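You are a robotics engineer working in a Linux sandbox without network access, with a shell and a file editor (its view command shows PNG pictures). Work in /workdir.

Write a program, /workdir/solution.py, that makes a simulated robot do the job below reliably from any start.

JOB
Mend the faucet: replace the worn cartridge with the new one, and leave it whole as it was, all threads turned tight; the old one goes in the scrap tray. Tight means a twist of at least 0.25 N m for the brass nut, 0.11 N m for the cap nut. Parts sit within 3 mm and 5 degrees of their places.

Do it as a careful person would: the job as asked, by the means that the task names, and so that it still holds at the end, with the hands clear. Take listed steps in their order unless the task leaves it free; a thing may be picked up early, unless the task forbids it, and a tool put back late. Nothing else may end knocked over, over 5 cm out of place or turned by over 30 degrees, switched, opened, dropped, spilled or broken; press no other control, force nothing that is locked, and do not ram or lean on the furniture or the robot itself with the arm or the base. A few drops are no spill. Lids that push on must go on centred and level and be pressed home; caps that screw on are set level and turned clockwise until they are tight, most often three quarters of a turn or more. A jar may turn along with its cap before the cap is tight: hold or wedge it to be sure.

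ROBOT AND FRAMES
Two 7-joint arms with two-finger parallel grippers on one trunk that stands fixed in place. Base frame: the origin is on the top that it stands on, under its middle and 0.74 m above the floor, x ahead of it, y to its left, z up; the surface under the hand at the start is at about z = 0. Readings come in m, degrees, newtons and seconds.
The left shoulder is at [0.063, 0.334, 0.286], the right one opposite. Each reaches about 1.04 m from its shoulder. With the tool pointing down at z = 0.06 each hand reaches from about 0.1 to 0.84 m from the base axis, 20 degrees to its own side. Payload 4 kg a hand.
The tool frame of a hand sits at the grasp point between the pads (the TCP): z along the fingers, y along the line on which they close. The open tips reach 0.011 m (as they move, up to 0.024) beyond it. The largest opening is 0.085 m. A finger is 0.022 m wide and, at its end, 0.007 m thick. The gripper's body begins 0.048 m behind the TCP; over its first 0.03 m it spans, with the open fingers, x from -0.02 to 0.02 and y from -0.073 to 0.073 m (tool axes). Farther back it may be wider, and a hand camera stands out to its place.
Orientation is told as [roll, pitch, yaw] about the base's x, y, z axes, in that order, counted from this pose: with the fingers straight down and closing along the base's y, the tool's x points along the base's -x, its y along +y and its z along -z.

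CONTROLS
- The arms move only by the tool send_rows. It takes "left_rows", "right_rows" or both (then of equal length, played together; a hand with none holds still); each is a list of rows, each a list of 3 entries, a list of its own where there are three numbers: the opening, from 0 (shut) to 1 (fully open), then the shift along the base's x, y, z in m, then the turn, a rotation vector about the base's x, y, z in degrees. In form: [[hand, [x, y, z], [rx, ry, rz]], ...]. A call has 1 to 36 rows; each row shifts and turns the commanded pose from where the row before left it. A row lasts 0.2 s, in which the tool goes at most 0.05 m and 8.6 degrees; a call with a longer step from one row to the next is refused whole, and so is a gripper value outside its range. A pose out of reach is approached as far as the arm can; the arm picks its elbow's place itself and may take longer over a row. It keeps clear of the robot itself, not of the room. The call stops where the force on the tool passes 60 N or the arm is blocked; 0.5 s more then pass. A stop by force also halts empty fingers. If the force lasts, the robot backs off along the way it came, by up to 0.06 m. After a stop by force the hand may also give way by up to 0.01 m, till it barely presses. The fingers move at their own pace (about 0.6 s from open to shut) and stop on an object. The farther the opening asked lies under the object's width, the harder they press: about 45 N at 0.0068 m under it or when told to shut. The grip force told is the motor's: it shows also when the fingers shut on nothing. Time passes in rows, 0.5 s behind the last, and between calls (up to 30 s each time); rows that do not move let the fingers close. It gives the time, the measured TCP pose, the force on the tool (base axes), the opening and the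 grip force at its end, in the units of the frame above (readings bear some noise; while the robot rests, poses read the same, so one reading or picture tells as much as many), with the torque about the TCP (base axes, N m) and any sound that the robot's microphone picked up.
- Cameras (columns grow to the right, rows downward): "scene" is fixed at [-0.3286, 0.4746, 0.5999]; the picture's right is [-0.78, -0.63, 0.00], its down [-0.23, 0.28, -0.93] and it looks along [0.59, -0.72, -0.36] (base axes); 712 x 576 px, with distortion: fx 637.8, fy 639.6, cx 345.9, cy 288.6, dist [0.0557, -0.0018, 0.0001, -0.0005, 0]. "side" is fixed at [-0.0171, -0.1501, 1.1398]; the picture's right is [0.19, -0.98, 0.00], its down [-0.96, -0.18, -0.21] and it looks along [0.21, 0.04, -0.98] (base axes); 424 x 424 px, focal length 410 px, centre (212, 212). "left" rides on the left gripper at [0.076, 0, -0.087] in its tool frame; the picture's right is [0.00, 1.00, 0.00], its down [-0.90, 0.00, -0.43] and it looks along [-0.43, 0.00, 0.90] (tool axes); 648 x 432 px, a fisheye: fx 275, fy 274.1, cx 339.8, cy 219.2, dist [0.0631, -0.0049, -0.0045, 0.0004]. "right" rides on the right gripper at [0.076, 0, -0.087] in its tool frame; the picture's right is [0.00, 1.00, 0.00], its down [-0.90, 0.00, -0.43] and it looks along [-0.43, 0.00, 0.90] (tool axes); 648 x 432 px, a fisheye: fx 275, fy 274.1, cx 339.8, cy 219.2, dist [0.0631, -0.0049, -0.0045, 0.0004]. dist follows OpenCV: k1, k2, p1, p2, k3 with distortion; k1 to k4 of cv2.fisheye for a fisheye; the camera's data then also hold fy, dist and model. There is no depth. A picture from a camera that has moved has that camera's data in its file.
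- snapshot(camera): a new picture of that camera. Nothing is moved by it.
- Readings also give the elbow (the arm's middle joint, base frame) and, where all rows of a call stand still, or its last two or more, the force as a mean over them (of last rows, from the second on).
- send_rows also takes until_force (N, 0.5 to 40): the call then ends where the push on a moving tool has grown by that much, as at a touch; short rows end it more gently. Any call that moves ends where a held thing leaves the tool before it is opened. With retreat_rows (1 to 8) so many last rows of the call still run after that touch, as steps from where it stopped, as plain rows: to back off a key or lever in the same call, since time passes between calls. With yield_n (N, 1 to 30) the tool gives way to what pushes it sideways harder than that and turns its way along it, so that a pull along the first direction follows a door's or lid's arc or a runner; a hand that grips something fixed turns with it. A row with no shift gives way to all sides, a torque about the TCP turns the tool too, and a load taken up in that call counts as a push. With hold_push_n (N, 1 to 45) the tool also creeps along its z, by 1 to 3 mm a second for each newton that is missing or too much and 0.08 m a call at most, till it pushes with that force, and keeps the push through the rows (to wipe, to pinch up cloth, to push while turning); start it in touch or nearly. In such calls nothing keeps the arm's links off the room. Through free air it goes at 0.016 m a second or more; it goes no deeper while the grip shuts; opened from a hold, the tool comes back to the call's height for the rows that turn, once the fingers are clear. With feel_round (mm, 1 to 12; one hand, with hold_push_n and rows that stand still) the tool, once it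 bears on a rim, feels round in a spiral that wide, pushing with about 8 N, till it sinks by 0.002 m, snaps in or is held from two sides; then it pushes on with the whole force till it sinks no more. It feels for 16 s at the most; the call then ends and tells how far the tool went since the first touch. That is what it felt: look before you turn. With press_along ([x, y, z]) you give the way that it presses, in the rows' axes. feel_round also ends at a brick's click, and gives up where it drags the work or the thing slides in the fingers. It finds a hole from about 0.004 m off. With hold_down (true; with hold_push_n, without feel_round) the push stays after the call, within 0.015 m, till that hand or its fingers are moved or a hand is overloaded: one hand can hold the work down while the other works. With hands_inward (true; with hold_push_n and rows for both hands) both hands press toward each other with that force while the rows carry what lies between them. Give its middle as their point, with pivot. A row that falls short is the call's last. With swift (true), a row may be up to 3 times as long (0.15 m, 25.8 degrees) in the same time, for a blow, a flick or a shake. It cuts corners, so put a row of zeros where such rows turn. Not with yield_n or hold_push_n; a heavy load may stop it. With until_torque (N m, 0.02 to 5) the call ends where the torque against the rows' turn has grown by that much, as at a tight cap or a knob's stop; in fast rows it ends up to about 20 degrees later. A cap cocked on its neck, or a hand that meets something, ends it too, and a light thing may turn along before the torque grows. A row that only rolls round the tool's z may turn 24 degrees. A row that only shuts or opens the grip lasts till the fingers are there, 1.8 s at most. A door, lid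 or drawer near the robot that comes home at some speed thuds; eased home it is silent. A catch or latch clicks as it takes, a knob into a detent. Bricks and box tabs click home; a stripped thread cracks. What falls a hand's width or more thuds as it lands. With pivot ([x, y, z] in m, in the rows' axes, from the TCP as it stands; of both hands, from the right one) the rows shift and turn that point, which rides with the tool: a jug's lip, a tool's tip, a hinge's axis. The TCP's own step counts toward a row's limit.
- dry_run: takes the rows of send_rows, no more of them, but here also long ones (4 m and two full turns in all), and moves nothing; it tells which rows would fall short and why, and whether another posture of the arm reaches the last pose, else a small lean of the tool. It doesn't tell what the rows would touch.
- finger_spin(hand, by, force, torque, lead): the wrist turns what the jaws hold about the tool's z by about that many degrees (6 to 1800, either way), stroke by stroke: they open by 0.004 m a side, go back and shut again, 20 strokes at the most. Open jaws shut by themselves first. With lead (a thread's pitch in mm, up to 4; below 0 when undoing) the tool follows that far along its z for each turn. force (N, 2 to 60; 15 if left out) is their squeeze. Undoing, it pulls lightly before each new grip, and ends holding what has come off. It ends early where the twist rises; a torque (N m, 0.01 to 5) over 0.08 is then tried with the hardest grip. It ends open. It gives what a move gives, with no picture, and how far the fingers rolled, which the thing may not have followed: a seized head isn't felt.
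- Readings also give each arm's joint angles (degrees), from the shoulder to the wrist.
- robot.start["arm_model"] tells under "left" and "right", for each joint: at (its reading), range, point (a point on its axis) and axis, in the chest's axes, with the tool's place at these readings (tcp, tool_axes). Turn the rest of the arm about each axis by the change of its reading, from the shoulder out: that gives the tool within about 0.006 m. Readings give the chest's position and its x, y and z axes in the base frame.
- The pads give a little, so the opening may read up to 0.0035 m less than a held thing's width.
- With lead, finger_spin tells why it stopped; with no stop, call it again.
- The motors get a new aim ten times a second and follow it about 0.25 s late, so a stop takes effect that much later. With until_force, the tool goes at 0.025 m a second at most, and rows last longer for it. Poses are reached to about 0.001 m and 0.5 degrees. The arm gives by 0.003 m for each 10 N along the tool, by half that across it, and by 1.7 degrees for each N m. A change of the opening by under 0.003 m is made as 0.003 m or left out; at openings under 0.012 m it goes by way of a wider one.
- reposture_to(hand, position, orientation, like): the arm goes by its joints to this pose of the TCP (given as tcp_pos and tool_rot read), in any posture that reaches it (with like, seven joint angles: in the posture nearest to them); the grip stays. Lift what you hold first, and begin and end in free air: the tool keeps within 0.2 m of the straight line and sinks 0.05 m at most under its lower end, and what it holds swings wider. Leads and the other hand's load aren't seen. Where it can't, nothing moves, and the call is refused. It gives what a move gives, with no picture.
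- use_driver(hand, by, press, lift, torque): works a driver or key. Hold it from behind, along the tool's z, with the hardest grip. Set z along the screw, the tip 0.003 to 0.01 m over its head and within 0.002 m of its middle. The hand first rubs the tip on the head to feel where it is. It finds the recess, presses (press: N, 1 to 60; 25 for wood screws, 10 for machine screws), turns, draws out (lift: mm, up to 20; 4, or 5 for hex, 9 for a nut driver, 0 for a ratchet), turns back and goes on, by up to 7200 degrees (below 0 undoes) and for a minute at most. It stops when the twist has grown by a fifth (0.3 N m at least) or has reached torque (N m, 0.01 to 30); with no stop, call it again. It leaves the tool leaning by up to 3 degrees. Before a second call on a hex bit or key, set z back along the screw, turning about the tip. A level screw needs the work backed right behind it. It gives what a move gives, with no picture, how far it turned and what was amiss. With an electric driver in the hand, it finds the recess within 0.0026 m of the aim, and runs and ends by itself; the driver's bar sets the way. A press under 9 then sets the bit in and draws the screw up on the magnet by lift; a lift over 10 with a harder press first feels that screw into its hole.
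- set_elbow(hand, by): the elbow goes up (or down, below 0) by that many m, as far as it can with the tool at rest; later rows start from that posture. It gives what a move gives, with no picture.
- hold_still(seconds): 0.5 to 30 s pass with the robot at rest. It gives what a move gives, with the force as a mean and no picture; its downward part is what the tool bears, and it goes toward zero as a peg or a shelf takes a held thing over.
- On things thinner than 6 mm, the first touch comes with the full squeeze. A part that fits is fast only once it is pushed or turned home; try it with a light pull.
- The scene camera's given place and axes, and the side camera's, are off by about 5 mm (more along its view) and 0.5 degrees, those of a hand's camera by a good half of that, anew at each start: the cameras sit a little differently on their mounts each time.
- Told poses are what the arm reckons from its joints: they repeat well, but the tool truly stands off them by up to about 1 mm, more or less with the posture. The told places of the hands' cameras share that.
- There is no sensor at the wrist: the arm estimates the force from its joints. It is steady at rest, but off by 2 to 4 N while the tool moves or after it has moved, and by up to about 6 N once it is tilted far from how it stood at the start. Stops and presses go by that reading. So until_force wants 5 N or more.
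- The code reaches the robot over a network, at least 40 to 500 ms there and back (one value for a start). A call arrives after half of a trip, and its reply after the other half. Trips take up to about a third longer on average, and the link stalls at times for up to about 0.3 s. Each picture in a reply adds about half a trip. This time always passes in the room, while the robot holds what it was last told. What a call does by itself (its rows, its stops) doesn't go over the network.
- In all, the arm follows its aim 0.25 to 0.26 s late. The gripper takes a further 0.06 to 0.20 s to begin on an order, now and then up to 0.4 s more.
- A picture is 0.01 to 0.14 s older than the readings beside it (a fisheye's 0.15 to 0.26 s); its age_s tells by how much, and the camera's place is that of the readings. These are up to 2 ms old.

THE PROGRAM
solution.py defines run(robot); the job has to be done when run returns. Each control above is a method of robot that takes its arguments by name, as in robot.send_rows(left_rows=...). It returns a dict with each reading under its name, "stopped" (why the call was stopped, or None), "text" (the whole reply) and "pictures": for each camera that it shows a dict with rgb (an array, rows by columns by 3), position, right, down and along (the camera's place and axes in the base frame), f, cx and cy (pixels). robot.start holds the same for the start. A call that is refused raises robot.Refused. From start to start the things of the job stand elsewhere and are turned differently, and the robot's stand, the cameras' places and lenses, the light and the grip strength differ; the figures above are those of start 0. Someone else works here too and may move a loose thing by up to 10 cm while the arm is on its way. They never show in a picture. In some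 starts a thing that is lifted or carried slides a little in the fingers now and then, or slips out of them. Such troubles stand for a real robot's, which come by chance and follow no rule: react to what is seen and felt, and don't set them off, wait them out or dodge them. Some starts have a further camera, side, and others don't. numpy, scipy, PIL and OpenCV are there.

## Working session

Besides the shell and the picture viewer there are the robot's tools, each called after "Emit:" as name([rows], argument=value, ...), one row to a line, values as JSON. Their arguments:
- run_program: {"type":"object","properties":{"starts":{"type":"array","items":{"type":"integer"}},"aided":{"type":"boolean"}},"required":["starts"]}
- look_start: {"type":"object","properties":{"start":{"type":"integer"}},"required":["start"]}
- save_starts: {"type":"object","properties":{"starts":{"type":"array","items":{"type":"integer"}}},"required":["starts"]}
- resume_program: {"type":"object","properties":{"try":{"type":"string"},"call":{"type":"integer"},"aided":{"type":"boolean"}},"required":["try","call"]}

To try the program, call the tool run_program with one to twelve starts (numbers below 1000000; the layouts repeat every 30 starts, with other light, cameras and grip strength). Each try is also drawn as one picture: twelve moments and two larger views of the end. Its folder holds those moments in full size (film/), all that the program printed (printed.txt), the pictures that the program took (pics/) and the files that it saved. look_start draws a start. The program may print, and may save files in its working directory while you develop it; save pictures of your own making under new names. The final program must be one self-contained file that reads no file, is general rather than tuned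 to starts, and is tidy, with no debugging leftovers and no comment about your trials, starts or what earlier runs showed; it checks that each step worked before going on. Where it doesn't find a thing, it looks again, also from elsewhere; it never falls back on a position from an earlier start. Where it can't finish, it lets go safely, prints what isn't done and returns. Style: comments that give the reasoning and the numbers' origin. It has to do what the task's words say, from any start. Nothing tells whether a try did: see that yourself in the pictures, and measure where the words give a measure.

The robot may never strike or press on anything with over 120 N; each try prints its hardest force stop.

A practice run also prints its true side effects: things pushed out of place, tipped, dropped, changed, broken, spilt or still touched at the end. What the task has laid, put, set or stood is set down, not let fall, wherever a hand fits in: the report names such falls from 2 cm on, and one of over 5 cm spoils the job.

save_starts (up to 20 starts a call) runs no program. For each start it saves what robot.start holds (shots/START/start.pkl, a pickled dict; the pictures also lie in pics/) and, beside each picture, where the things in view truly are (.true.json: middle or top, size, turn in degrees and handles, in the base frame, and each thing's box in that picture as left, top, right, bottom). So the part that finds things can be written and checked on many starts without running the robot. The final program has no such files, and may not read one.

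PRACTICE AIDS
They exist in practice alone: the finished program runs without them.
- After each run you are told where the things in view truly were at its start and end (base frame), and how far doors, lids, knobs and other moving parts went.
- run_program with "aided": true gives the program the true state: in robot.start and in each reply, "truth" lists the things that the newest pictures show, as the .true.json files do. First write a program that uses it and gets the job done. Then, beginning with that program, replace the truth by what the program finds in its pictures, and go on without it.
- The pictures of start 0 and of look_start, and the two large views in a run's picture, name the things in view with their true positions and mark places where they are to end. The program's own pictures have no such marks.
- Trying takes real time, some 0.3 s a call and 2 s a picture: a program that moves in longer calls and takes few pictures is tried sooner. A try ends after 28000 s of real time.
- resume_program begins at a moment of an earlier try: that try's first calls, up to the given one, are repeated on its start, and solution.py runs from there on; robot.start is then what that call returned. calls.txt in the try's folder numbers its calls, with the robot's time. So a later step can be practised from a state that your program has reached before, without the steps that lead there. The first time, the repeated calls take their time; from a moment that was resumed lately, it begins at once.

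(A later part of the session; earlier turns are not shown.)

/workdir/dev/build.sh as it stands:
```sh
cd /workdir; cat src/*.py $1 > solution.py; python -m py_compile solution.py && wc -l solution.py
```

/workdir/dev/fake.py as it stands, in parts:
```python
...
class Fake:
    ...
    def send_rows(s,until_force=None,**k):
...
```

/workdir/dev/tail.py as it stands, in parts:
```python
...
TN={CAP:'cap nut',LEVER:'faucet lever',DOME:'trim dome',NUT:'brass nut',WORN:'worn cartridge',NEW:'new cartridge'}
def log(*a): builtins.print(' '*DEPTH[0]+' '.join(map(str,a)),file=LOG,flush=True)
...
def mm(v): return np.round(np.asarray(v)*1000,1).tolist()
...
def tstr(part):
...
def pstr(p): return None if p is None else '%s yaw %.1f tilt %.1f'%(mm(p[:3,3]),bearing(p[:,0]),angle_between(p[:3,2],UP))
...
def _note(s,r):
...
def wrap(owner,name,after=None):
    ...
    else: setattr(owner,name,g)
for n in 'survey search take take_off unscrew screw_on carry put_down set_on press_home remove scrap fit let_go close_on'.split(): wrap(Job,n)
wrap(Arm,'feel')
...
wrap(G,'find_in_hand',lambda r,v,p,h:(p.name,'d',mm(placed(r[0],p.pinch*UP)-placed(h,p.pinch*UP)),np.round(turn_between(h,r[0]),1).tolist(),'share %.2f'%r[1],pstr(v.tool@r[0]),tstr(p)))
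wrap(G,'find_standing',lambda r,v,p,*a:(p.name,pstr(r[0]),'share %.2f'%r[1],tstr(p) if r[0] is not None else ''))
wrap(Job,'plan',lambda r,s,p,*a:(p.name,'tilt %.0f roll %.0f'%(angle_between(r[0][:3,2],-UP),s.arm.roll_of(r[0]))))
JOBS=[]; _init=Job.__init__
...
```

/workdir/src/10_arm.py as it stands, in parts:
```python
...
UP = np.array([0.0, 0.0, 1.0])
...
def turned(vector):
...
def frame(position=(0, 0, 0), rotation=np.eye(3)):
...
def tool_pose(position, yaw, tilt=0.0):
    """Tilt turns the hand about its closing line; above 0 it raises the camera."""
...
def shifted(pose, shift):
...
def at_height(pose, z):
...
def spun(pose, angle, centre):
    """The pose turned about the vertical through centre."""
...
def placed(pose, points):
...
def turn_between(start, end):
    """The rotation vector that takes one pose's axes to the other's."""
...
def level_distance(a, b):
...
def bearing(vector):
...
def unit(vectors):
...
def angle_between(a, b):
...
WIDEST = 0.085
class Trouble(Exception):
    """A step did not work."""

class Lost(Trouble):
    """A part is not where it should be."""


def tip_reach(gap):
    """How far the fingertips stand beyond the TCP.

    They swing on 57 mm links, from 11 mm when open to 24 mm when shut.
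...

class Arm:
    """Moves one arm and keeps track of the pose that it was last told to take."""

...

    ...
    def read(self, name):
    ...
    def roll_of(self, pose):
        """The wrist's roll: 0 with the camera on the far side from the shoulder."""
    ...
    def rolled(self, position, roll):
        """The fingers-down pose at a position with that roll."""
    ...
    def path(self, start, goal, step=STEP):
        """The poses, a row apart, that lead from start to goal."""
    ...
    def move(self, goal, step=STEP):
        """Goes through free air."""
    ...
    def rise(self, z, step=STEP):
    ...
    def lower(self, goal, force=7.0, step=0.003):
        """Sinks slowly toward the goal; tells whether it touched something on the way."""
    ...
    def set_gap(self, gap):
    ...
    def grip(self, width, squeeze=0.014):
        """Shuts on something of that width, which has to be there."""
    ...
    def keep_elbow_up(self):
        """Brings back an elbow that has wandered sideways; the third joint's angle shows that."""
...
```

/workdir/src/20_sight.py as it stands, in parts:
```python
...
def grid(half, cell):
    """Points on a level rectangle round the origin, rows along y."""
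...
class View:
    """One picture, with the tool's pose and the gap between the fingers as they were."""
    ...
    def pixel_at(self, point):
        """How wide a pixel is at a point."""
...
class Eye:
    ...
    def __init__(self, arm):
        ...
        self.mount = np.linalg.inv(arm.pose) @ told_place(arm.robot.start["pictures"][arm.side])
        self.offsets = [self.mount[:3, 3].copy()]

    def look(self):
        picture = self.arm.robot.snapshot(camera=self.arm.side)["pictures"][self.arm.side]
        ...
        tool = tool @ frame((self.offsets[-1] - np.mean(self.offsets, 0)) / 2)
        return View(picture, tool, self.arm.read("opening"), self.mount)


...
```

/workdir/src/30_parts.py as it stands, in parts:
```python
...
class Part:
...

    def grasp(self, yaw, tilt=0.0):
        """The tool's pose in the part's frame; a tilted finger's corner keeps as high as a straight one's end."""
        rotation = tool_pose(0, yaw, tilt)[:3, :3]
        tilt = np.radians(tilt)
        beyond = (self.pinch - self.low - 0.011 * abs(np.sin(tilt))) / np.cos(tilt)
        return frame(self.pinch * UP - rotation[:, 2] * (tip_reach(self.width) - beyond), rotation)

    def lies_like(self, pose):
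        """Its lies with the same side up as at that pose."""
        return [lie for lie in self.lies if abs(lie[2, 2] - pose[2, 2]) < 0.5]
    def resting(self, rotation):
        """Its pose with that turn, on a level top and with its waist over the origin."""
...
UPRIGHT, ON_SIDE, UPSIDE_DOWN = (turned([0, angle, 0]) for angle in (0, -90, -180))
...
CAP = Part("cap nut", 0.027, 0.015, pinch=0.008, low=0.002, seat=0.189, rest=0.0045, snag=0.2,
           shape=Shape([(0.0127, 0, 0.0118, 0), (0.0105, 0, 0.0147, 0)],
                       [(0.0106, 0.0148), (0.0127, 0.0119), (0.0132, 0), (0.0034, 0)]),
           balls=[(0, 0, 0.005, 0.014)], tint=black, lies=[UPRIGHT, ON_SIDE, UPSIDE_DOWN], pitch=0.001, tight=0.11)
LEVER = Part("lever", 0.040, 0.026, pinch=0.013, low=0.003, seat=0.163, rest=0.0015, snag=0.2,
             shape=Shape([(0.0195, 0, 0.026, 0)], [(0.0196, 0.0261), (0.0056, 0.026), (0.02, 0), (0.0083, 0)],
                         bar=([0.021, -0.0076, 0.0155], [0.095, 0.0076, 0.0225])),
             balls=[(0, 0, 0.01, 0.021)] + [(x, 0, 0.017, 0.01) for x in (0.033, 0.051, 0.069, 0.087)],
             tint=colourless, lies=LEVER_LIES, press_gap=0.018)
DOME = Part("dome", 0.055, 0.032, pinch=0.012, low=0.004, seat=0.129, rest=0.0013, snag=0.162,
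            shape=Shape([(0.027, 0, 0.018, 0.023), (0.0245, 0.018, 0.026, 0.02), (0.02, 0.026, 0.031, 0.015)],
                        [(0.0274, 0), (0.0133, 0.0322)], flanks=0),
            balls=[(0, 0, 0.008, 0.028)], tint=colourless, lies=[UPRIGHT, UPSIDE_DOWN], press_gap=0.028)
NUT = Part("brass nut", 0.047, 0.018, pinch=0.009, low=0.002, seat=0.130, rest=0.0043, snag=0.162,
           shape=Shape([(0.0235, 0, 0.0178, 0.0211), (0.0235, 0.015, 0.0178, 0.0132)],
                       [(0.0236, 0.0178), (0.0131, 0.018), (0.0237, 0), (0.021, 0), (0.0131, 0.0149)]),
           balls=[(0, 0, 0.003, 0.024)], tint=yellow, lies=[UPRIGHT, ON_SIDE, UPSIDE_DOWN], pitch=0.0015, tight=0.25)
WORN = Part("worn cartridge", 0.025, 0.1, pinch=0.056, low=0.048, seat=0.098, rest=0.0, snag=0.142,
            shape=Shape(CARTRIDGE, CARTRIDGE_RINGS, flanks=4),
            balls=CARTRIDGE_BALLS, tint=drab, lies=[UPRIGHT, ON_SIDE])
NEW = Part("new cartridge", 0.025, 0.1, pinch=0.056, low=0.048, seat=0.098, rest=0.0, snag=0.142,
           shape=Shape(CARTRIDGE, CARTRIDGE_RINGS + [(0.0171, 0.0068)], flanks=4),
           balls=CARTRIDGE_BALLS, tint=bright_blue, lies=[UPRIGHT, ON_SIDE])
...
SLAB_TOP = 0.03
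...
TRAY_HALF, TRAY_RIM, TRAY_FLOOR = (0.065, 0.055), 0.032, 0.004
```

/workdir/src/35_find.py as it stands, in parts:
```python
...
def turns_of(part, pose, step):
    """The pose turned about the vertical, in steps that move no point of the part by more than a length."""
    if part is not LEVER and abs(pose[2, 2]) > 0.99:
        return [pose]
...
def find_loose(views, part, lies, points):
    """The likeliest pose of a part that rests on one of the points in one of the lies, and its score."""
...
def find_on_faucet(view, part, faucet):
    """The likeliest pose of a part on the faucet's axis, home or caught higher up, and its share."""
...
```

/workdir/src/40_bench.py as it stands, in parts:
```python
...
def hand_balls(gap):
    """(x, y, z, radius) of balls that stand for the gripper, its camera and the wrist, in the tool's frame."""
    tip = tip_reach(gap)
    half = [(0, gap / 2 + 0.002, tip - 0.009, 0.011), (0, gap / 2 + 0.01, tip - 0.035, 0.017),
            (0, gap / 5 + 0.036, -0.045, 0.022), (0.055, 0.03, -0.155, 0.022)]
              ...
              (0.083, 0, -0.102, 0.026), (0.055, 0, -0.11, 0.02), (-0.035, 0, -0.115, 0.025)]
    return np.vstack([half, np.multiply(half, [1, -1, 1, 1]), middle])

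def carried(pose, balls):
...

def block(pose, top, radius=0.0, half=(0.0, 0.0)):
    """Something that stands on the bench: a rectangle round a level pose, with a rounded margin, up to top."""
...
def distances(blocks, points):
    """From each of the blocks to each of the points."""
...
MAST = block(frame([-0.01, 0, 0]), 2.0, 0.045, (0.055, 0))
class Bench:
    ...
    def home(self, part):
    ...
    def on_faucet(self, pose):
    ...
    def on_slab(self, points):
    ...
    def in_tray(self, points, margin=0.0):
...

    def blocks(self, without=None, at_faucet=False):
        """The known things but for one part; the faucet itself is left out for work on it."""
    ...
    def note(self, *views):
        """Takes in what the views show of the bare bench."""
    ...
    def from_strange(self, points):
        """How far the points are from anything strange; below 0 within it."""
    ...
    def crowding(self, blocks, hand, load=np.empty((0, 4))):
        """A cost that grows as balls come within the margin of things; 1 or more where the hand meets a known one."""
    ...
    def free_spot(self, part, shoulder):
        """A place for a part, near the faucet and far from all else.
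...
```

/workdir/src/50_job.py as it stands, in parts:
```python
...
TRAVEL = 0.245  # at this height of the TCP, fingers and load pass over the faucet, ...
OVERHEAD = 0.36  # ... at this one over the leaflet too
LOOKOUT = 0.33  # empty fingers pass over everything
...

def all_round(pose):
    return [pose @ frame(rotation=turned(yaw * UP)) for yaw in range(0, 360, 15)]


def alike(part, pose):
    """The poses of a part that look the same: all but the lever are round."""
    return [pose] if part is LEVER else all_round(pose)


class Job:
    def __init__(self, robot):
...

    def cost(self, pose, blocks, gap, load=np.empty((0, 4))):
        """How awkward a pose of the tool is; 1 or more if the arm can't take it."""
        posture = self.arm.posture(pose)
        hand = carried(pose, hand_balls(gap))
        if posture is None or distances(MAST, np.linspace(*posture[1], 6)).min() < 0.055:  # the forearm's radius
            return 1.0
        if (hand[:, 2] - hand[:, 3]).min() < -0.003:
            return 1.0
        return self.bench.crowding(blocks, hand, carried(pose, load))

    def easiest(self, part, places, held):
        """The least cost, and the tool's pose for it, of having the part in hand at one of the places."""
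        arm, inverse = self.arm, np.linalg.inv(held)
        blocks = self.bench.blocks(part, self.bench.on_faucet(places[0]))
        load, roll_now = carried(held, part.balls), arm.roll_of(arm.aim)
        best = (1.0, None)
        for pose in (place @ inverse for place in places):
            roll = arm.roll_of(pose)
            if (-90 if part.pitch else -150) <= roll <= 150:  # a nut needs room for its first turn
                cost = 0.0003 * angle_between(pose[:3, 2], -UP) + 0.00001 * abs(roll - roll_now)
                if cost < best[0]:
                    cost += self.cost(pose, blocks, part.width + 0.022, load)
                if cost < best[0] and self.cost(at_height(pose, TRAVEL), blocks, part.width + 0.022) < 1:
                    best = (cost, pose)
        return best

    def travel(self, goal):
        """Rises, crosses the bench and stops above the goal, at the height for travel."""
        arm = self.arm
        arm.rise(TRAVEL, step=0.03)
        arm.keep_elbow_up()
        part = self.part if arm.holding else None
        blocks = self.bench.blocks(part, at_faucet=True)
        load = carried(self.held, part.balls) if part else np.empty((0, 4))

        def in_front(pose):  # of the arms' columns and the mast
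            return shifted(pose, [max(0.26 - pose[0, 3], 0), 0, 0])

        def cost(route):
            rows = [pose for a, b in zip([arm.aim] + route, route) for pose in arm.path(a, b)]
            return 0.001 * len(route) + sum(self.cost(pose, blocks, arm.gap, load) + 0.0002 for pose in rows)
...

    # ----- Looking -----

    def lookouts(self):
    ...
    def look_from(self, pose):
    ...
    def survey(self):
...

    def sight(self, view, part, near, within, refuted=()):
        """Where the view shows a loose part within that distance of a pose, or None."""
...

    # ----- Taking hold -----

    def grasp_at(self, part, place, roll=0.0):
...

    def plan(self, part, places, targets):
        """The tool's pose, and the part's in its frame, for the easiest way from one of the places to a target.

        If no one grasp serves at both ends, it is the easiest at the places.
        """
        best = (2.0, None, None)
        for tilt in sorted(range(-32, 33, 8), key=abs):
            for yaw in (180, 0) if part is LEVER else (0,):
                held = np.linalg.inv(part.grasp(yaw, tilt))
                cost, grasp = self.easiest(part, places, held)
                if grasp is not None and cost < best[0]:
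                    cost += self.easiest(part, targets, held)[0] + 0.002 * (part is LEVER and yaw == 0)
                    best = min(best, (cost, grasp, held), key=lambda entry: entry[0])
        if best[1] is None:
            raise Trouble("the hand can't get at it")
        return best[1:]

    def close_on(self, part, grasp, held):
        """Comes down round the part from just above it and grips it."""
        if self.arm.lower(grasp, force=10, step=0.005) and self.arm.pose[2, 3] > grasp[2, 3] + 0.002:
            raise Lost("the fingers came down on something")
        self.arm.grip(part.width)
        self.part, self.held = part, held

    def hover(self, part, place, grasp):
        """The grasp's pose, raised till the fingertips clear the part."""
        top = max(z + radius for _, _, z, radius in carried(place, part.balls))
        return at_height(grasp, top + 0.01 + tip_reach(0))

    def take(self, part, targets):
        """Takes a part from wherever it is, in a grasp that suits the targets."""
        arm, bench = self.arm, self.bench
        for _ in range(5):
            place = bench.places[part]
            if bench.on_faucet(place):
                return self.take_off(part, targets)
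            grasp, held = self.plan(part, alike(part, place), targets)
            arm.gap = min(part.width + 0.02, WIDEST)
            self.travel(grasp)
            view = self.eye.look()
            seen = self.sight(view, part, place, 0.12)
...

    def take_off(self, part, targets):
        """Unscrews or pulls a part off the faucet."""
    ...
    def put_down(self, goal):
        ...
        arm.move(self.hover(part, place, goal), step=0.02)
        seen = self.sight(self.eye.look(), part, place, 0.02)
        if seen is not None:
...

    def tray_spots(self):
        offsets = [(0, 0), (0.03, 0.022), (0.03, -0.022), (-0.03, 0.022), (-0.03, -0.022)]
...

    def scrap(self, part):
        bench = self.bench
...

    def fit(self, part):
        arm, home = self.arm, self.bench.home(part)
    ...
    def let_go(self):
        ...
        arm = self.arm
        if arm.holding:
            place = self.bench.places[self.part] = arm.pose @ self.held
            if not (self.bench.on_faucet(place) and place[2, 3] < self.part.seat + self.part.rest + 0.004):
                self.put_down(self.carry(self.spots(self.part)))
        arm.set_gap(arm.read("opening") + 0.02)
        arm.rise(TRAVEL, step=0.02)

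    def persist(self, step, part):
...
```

```bash
cd /workdir; python - <<'E'
def rep(path, old, new):
    s=open(path).read()
    assert s.count(old)==1, (path, s.count(old), old)
    open(path,'w').write(s.replace(old,new))
def between(path,a,b,new):
    s=open(path).read(); i=s.index(a); j=s.index(b,i)
    open(path,'w').write(s[:i]+new+s[j:])

P='src/10_arm.py'
rep(P,'''class Lost(Trouble):
    """A part is not where it should be."""
''','''class Lost(Trouble):
    """A part is not where it should be."""


class OutOfReach(Trouble):
    """There is no room for the hand at a part."""
''')
rep(P,'''class Arm:
''','''def pinching(point, room, width, yaw, tilt):
    """The tool's pose with its pads round a point, and the fingers' lowest corners by room below that."""
    rotation = tool_pose(0, yaw, tilt)[:3, :3]
    beyond = (room - 0.011 * abs(np.sin(np.radians(tilt)))) / np.cos(np.radians(tilt))  # a finger is 22 mm wide
    return frame(point - rotation[:, 2] * (tip_reach(width) - beyond), rotation)


class Arm:
''')

P='src/30_parts.py'
between(P,'    def grasp(self','    def lies_like','''    def grasp(self, yaw, tilt=0.0):
        """The tool's pose in the part's frame."""
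        return pinching(self.pinch * UP, self.pinch - self.low, self.width, yaw, tilt)

    def is_round(self, pose):
        """Whether a turn about the vertical leaves it looking the same."""
        return self.shape.bar is None and abs(pose[2, 2]) > 0.99

''')
rep('src/35_find.py','if part is not LEVER and abs(pose[2, 2]) > 0.99:','if part.is_round(pose):')

P='src/40_bench.py'
between(P,'    half = [(0, gap','    return np.vstack([half','''    half = [(x, gap / 2 + 0.004, tip - 0.005, 0.006) for x in (-0.006, 0.006)]
    half += [(0, gap / 2 + 0.004, tip - 0.016, 0.011), (0, gap / 2 + 0.01, tip - 0.035, 0.017),
             (0, gap / 5 + 0.036, -0.045, 0.022), (0.055, 0.03, -0.155, 0.022), (0.074, 0.012, -0.102, 0.022)]
    middle = [(0, 0, -0.085, 0.042), (0, 0, -0.13, 0.046), (0, 0, -0.19, 0.05), (0, 0, -0.25, 0.05),
              (0.055, 0, -0.11, 0.02), (-0.035, 0, -0.115, 0.025)]
''')
rep(P,'''def block(pose''','''def headroom(pose, gap):
    """The height of the hand's lowest point."""
    balls = carried(pose, hand_balls(gap))
    return (balls[:, 2] - balls[:, 3]).min()


def block(pose''')
rep(P,'''    def blocks(self, without''','''    def supports(self, part, points, refuted=()):
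        """Those of the points where a loose part could be, each set on the bench, the slab or the tray's floor."""
        others = [placed(place, other.waist) for other, place in self.places.items() if other is not part]
        taken = [block(frame(point), 1.0) for point in (self.faucet[:3, 3], *others, *refuted)]
        points = points[(self.from_strange(points) > -0.03) & (distances(taken, points).min(0) > 0.02)]
        return np.c_[points[:, :2], SLAB_TOP * self.on_slab(points) + TRAY_FLOOR * self.in_tray(points)]

    def blocks(self, without''')

P='src/50_job.py'
between(P,'def all_round','class Job','''def all_round(pose):
    return [spun(pose, yaw, pose[:3, 3]) for yaw in range(0, 360, 15)]


def alike(part, pose):
    """The poses at which a part looks the same."""
    return all_round(pose) if part.is_round(pose) else [pose]


''')
between(P,'    def cost(self, pose, blocks','    # ----- Looking','''    def cost(self, pose, blocks, gap, load=np.empty((0, 4))):
        """How awkward a pose of the tool is; 1 or more if the arm can't take it."""
        posture = self.arm.posture(pose)
        if posture is None or distances(MAST, np.linspace(*posture[1], 6)).min() < 0.055:  # the forearm's radius
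            return 1.0
        if headroom(pose, gap) < -0.003:
            return 1.0
        return self.bench.crowding(blocks, carried(pose, hand_balls(gap)), carried(pose, load))

    def straight_above(self, pose):
        """The fingers-down pose over a pose, at the height for travel."""
        return self.arm.rolled(at_height(pose, TRAVEL)[:3, 3], self.arm.roll_of(pose))

    def easiest(self, part, places, held):
        """The least cost, and the tool's pose for it, of having the part in hand at one of the places."""
        arm, inverse, gap = self.arm, np.linalg.inv(held), part.width + 0.022
        at_faucet = self.bench.on_faucet(places[0])
        blocks, load, roll_now = self.bench.blocks(part, at_faucet), carried(held, part.balls), arm.roll_of(arm.aim)
        best = (1.0, None)
        for pose in (place @ inverse for place in places):
            roll = arm.roll_of(pose)
            if (-90 if part.pitch and at_faucet else -150) <= roll <= 150:  # a nut needs room for its first turn
                cost = 0.0003 * angle_between(pose[:3, 2], -UP) + 0.00001 * abs(roll - roll_now)
                if cost < best[0]:
                    cost += self.cost(pose, blocks, gap, load)
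                if cost < best[0] and self.cost(at_height(pose, TRAVEL), blocks, gap) < 1:
                    best = (cost, pose)
        return best

    def travel(self, goal):
        """Rises, crosses the bench and stops above the goal, at the height for travel."""
        arm = self.arm
        arm.rise(TRAVEL, step=0.03)
        arm.keep_elbow_up()
        part = self.part if arm.holding else None
        blocks = self.bench.blocks(part, at_faucet=True)
        load = carried(self.held, part.balls) if part else np.empty((0, 4))

        def in_front(pose):  # of the arms' columns and the mast
            return shifted(pose, [max(0.26 - pose[0, 3], 0), 0, 0])

        def cost(route):
            rows = [pose for a, b in zip([arm.aim] + route, route) for pose in arm.path(a, b)]
            return 0.001 * len(route) + sum(self.cost(pose, blocks, arm.gap, load) + 0.0002 for pose in rows)

        end = at_height(goal, max(goal[2, 3], TRAVEL))
        routes = [[end], [in_front(arm.aim), in_front(end), end],
                  [self.straight_above(arm.aim), self.straight_above(end), end]]
        routes += [[at_height(pose, OVERHEAD) for pose in [arm.aim] + route] + [end] for route in routes]
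        for pose in min(routes, key=cost):
            if not np.allclose(pose, arm.aim, atol=0.002):
                arm.move(pose)

''')
between(P,'    def sight(self','    # ----- Taking hold','''    def spots_round(self, view, part, point, within, refuted=()):
        """The points within that distance of a point where a part could rest, three pixels apart."""
        point = point * [1, 1, 0]
        return self.bench.supports(part, point + grid((within, within), 3 * view.pixel_at(point)).reshape(-1, 3), refuted)

    def sight(self, part, place, within):
        """Looks from here for a part that lies as it did at a place, within that distance; its pose or None."""
        view = self.eye.look()
        points = self.spots_round(view, part, placed(place, part.waist), within)
        pose, score = find_loose([view], part, part.lies_like(place), points)
        return pose if score > 0.5 else None

    def examine(self, part, point):
        """Looks closely from two sides at what is near a point; the part's pose if it is that, or None."""
        blocks, views = self.bench.blocks(part), []
        lowest = point[2] + max(part.height, part.width) + 0.02
        for rolls in ((-120, -90, -60, -30), (30, 60, 90, 120)):
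            pose = min((self.lookout_over(point, roll, z) for roll in rolls for z in np.linspace(lowest, TRAVEL, 4)),
                       key=lambda pose: self.cost(pose, blocks, WIDEST) + 0.1 * pose[2, 3])
            self.travel(pose)
            views.append(self.look_from(pose))
        pose, score = find_loose(views, part, part.lies, self.spots_round(views[0], part, point, 0.03))
        return pose if score > 0.45 else None

    def seen_on_faucet(self, part):
        """Where on the faucet a part is, or None."""
        self.travel(self.grasp_at(part, self.bench.home(part)))
        pose, score = find_on_faucet(self.eye.look(), part, self.bench.faucet)
        return pose if score > 0.55 else None  # the rings of what lies under it score up to 0.5

    def search(self, part, last):
        """Looks for a part that is not where it should be, first near where it last was, then all over the bench."""
        bench, refuted = self.bench, []
        self.arm.set_gap(WIDEST)
        if level_distance(last, bench.faucet) < 0.05:
            place = self.seen_on_faucet(part)
            if place is not None:
                return place
        nearby = [self.lookout_over(last[:3, 3], roll, LOOKOUT) for roll in (0, 90)]
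        for lookout in nearby + sum(self.lookouts(), []):
            self.travel(lookout)
            view = self.eye.look()
            points = self.spots_round(view, part, lookout[:3, 3], 0.3, refuted)
            for level in np.unique(points[:, 2]):  # the plain bench first: the slab's pattern can mislead
                guess, score = find_loose([view], part, part.lies, points[points[:, 2] == level])
                if score > 0.4:
                    place = self.examine(part, placed(guess, part.waist))
                    if place is not None:
                        return place
                    refuted.append(placed(guess, part.waist))
        if level_distance(last, bench.faucet) < 0.05:  # chrome on chrome is hard to see; the grip will tell
            return shifted(bench.home(part), part.rest * UP)
        raise Trouble("it is nowhere to be seen")

    def lookout_over(self, point, roll, z):
        """A pose above a point, or as near to that as the upright hand can go."""
        offset = (point - self.arm.shoulder) * [1, 1, 0]
        x, y, _ = self.arm.shoulder + unit(offset) * np.clip(np.linalg.norm(offset), 0.24, 0.58)
        return self.arm.rolled([max(x, 0.18), y, z], roll)

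''')
between(P,'    def plan(self','    def take_off','''    def plan(self, part, places, targets):
        """The tool's pose, and the part's in its frame, for the easiest way from one of the places to a target.

        If no one grasp serves at both ends, it is the easiest at the places.
        """
        # The camera sees most of a lever from over its handle.
        yaws = {180: 0, 0: 0.002, 150: 0.004, 210: 0.004, 30: 0.006, -30: 0.006} if part is LEVER else {0: 0}
        best = (2.0, None, None)
        for tilt in sorted(range(-32, 33, 8), key=abs):
            for yaw, extra in yaws.items():
                held = np.linalg.inv(part.grasp(yaw, tilt))
                cost, grasp = self.easiest(part, places, held)
                if grasp is not None and cost < best[0]:
                    cost += self.easiest(part, targets, held)[0] + extra
                    best = min(best, (cost, grasp, held), key=lambda entry: entry[0])
        if best[1] is None:
            raise OutOfReach("the hand can't get at it")
        return best[1:]

    def close_on(self, part, grasp, held, width=None):
        """Comes down round the part from just above it and grips it."""
        if self.arm.lower(grasp, force=10, step=0.005) and self.arm.pose[2, 3] > grasp[2, 3] + 0.002:
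            raise Lost("the fingers came down on something")
        self.arm.grip(width or part.width)
        self.part, self.held = part, held

    def hover(self, part, place, grasp):
        """The grasp's pose, raised till the fingertips clear the part."""
        top = max(z + radius for _, _, z, radius in carried(place, part.balls))
        return at_height(grasp, top + 0.01 + tip_reach(0))

    def take(self, part, targets):
        """Takes a part from wherever it is, upright and in a grasp that suits the targets."""
        arm, bench = self.arm, self.bench
        for _ in range(8):
            place = bench.places[part]
            if bench.on_faucet(place):
                return self.take_off(part, targets)
            if place[2, 2] < 0.5:
                self.turn_over(part)
                continue
            grasp, held = self.plan(part, alike(part, place), targets)
            arm.gap = min(part.width + 0.02, WIDEST)
            self.travel(grasp)
            seen = self.sight(part, place, 0.12)
            bench.places[part] = self.search(part, place) if seen is None else seen
            if seen is None or level_distance(seen, place) > 0.02:
                continue
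            bench.note(self.eye.view)
            grasp, held = self.plan(part, alike(part, seen), targets)
            self.travel(grasp)
            arm.move(self.hover(part, seen, grasp), step=0.03)
            near = self.sight(part, seen, 0.02)
            bench.places[part] = self.search(part, seen) if near is None else near
            if near is None or level_distance(near, seen) > 0.008:
                continue  # it was moved meanwhile
            grasp = near @ np.linalg.inv(seen) @ grasp
            arm.move(self.hover(part, near, grasp))
            return self.close_on(part, grasp, held)
        raise Trouble("it does not stay upright where it was seen")

    def plan_turn(self, part, place):
        """For a fallen part: the width to grip, the tool's pose for that and the one in which it is let go.

        Near the bench the hand tilts by some 60 degrees either way. So a part
        may have to be let go leaning, to tip upright by itself, or be laid on
        its side first; one that is hemmed in is just moved into the open.
        """
        spot = self.bench.free_spot(part, self.arm.shoulder)[:3, 3]
        topples = np.degrees(np.arctan2(2 * part.radius, part.height))
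        hinge = unit(np.cross(place[2, :3] + [0.01, 0, 0], UP))  # round which it has fallen, in its own frame
        ends = [turned(lean * hinge) for lean in range(10, int(topples) - 5, 10)] + part.lies
        across, width = place[:3, 1], 2 * part.radius
        if abs(across[2]) > 0.5:  # a lever on its side: only the hub's faces are free
            across, width = place[:3, 2], part.height
        waist = placed(place, part.waist)
        room = min(part.resting(place[:3, :3])[2, 3] + place[2, :3] @ part.waist - 0.002, 0.012)
        best = (1.0, None, None)
        for yaw in bearing(across) + np.array([-90, 90]):
            for tilt in range(-54, 67, 12):
                grasp = pinching(waist, room, width, yaw, tilt)
                held = np.linalg.inv(grasp) @ place
                taking, grasp = self.easiest(part, alike(part, place), held)
                if grasp is None or headroom(grasp, width + 0.02) < 0.002:
                    continue
                for end in (shifted(part.resting(rotation), spot) for rotation in ends):
                    fall = max(0.002 - min(headroom(end @ np.linalg.inv(held), width + g) for g in (0, 0.02)), 0)
                    cost = taking + 0.001 * angle_between(end[:3, 2], UP) + 2 * fall
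                    if fall < 0.019 and cost < best[0]:
                        leaving, goal = self.easiest(part, all_round(shifted(end, fall * UP)), held)
                        best = min(best, (cost + leaving, grasp, goal), key=lambda entry: entry[0])
        if best[1] is None:
            raise OutOfReach("the hand can't get at it as it lies")
        return width, *best[1:]

    def turn_over(self, part):
        """Brings a fallen part upright, or nearer to that, and finds it again."""
        arm, place = self.arm, self.bench.places[part]
        width, grasp, goal = self.plan_turn(part, place)
        arm.gap = width + 0.02
        self.travel(grasp)
        arm.move(shifted(grasp, 0.05 * UP), step=0.03)
        self.close_on(part, grasp, np.linalg.inv(grasp) @ place, width)
        self.travel(goal)
        arm.move(shifted(goal, 0.04 * UP), step=0.03)
        arm.lower(goal, step=0.004)
        arm.set_gap(width + 0.02)
        arm.move(arm.aim @ frame([0, 0, -0.05]), step=0.01)
        self.bench.places[part] = self.search(part, goal)

''')
between(P,'        seen = self.sight(self.eye.look(), part, place, 0.02)','    def tray_spots','''        seen = self.sight(part, place, 0.02)
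        if seen is not None:
            self.bench.places[part] = seen

    def spots(self, part, lie=UPRIGHT):
        return all_round(self.bench.free_spot(part, self.arm.shoulder) @ part.resting(lie))

''')
between(P,'    def scrap(self','    def fit(self','''    def is_scrapped(self, part):
        return self.bench.in_tray(carried(self.bench.places[part], part.balls)[:, :3]).all()

    def scrap(self, part):
        """Stands a part in the tray; one that has fallen in is set down anew if there is room to take it."""
        try:
            self.take(part, self.tray_spots())
        except OutOfReach:
            if self.is_scrapped(part):
                return
            raise
        goal = self.carry(self.tray_spots())
        for _ in range(3):
            if not self.tray_has_moved():
                break
            goal = self.carry(self.tray_spots())
        self.put_down(goal)
        self.arm.rise(TRAVEL)
        self.tray_has_moved()
        if not self.is_scrapped(part):
            raise Trouble("it is not in the tray")

''')
rep(P,'''        if arm.holding:
            place = self.bench.places[self.part] = arm.pose @ self.held
            if not (self.bench.on_faucet(place) and place[2, 3] < self.part.seat + self.part.rest + 0.004):
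                self.put_down(self.carry(self.spots(self.part)))
''','''        if arm.holding:
            part, place = self.part, arm.pose @ self.held
            if self.bench.on_faucet(place) and place[2, 3] < part.seat + part.rest + 0.004:
                self.bench.places[part] = place
            else:
                self.put_down(self.carry(self.spots(part, self.bench.places[part][:3, :3])))  # as it was taken
''')
P='src/20_sight.py'
rep(P,'''        return View(picture, tool, self.arm.read("opening"), self.mount)
''','''        self.view = View(picture, tool, self.arm.read("opening"), self.mount)
        return self.view
''')
rep(P,'''        self.offsets = [self.mount[:3, 3].copy()]
''','''        self.offsets = [self.mount[:3, 3].copy()]
        self.view = None  # the newest
''')
E
grep -n "share" src/50_job.py
```

```text
401:        held, share = find_in_hand(self.eye.look(), part, self.held)
402:        if share > 0.35:  # else the touch has to do
462:        pose, share = find_on_faucet(self.eye.look(), LEVER, self.bench.faucet)
463:        if share < 0.35:
```

```bash
cd /workdir; python - <<'E'
exec(open('/dev/stdin').read()) if 0 else None
s=open('src/50_job.py').read()
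old='''                cost, grasp = self.easiest(part, places, held)
                if grasp is not None and cost < best[0]:
                    cost += self.easiest(part, targets, held)[0] + extra
'''
new='''                cost, grasp = self.easiest(part, places, held)
                if grasp is not None and cost + extra < best[0]:
                    cost += extra + self.easiest(part, targets, held)[0]
'''
assert old in s; open('src/50_job.py','w').write(s.replace(old,new))
s=open('dev/tail.py').read()
s=s.replace("wrap(G,'find_standing',lambda r,v,p,*a:(p.name,pstr(r[0]),'share %.2f'%r[1],tstr(p) if r[0] is not None else ''))",
"wrap(G,'find_loose',lambda r,v,p,l,pts:(p.name,pstr(r[0]),'share %.2f'%r[1],tstr(p),'views %d lies %d pts %d'%(len(v),len(l),len(pts))))\nwrap(Job,'plan_turn',lambda r,s,p,pl:(p.name,'w',r[0],'tilts %.0f %.0f'%tuple(angle_between(q[:3,2],-UP) for q in r[1:]),'end',pstr(r[2]@np.linalg.inv(r[1])@pl)))")
s=s.replace("let_go close_on'","let_go close_on examine turn_over'")
open('dev/tail.py','w').write(s)
E
cat > dev/drop2.py <<'E'

# ======== forced drops in the normal job ========
BUDGET={CAP:2,LEVER:2,DOME:2,NUT:2,WORN:1,NEW:1}; STOP_AFTER=6; RNG=np.random.default_rng(1); STATE=dict(turning=False,carry=False)
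_play0=Arm._play
def _play(s,poses,**o):
    job=JOBS[0] if JOBS else None
    if s.holding and STATE['carry'] and not o and len(poses)>3 and BUDGET[job.part]>0 and not STATE['turning'] and RNG.random()<0.6:
        k=int(RNG.integers(1,len(poses)-1))
        if level_distance(poses[k],job.bench.faucet)>0.012 or RNG.random()<0.15:
            BUDGET[job.part]-=1; part=poses[:k+5][:36]; g=s.gap/WIDEST; w=(s.holding+0.008)/WIDEST
            rows=[[w if k<=i<k+3 else g,(q-p)[:3,3].tolist(),turn_between(p,q).tolist()] for i,(p,q) in enumerate(zip([s.aim]+part,part))]
            log('DROP',job.part.name,mm(poses[k][:3,3]))
            s.robot.send_rows(right_rows=rows); r=s.robot.send_rows(right_rows=[[w,[0,0,0],[0,0,0]]]); r=s.robot.send_rows(right_rows=[[g,[0,0,0],[0,0,0]]]*4)
            s.reply=r; s.aim=s.pose; s._note(r)
    return _play0(s,poses,**o)
Arm._play=_play
def flag(name,key):
    f=getattr(Job,name)
    def g(s,*a,**k):
        STATE[key]=True
        try: return f(s,*a,**k)
        finally: STATE[key]=False
    setattr(Job,name,g)
flag('turn_over','turning'); flag('carry','carry')
_search=Job.search
def search(s,part,last):
    r=_search(s,part,last); t=TRUTH.get(TN[part],{})
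    NOTES.append('%s>%.0f(%s)'%(part.name[:3],angle_between(r[:3,2],UP),t.get('tilt'))); return r
Job.search=search
_pr=print
def print(*a):
    if 'slipped' in a[0]: log('PRINT',*a); NOTES.append('/')
    else: _pr(*a)
def _run(robot):
    global RNG
    job=Job(robot); job.survey(); RNG=np.random.default_rng(int(abs(job.bench.faucet[0,3])*1e7))
    steps=[(job.remove,p) for p in (CAP,LEVER,DOME,NUT)]+[(job.scrap,WORN)]+[(job.fit,p) for p in (NEW,NUT,DOME,LEVER,CAP)]
    for step,part in steps[:STOP_AFTER]:
        try: job.persist(step,part)
        except Trouble as e:
            NOTES.append('FAILED '+part.name); job.let_go()
            if job.bench.on_faucet(job.bench.places[part]): job.bench.places[part]=frame([2,2,0])
    job.let_go()
E
sh dev/build.sh "dev/tail.py dev/drop2.py"
```

```text
1734 solution.py
```

Emit:
run_program(starts=[7,2], aided=true)

```text
start 7: the program ran to its end; ended at 1489 s after 573 calls; force stops 0; side effects: mf worn was dropped, not set down; mf cartridge was dropped, not set down; mf lever was dropped, not set down; picture: runs/018_start7/film.png
truly, at the start (base frame, m): new cartridge middle [0.217, -0.103, 0.05], turned 168.0 degrees; trim dome middle [0.325, -0.1, 0.145], turned -90.0 degrees; faucet lever middle [0.325, -0.062, 0.176], turned -90.0 degrees; cap nut middle [0.325, -0.1, 0.197], turned -90.0 degrees; scrap top [0.319, -0.324, 0.004], turned -156.0 degrees; leaflet middle [0.62, 0.212, 0.133], turned -90.0 degrees; scrap tray middle [0.319, -0.324, 0.016], turned -156.0 degrees
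truly, at the end (base frame, m): 
t=1488 wall=4147 / | cap>180(0) | / | lev>90(0) | / | bra>0(None) | / | wor>90(None) | wor>90(None) | wor>90(None) | wor>0(None) | / | new>90(0) | new>90(0) | new>0(0)

start 2: the program ran to its end; ended at 616 s after 297 calls; force stops 0; side effects: mf worn was dropped, not set down; picture: runs/018_start2/film.png
truly, at the start (base frame, m): new cartridge middle [0.457, -0.095, 0.05], turned 6.0 degrees; trim dome middle [0.325, -0.1, 0.145], turned -90.0 degrees; faucet lever middle [0.325, -0.062, 0.176], turned -90.0 degrees; cap nut middle [0.325, -0.1, 0.197], turned -90.0 degrees; scrap top [0.357, -0.332, 0.004], turned -91.0 degrees; scrap tray middle [0.357, -0.332, 0.016], turned -91.0 degrees
truly, at the end (base frame, m): new cartridge middle [0.325, -0.1, 0.148], turned 34.0 degrees; brass nut middle [0.376, -0.146, 0.039], turned -32.0 degrees; trim dome middle [0.259, 0.129, 0.016], turned -63.0 degrees; faucet lever middle [0.499, -0.214, 0.013], turned -104.0 degrees; cap nut middle [0.36, -0.48, 0.008], turned -84.0 degrees; worn cartridge middle [0.358, -0.328, 0.054], turned -119.0 degrees; scrap top [0.357, -0.337, 0.004], turned -92.0 degrees; scrap tray middle [0.357, -0.337, 0.016], turned -92.0 degrees; leaflet middle [0.656, 0.061, 0.133], turned -77.0 degrees
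t=616 wall=1778 / | dom>0(0) | / | bra>0(0) | / | wor>0(0) | / | new>90(90) | new cartridge: the fingers came down on something | new>90(90) | new>90(90) | new>0(0)
```

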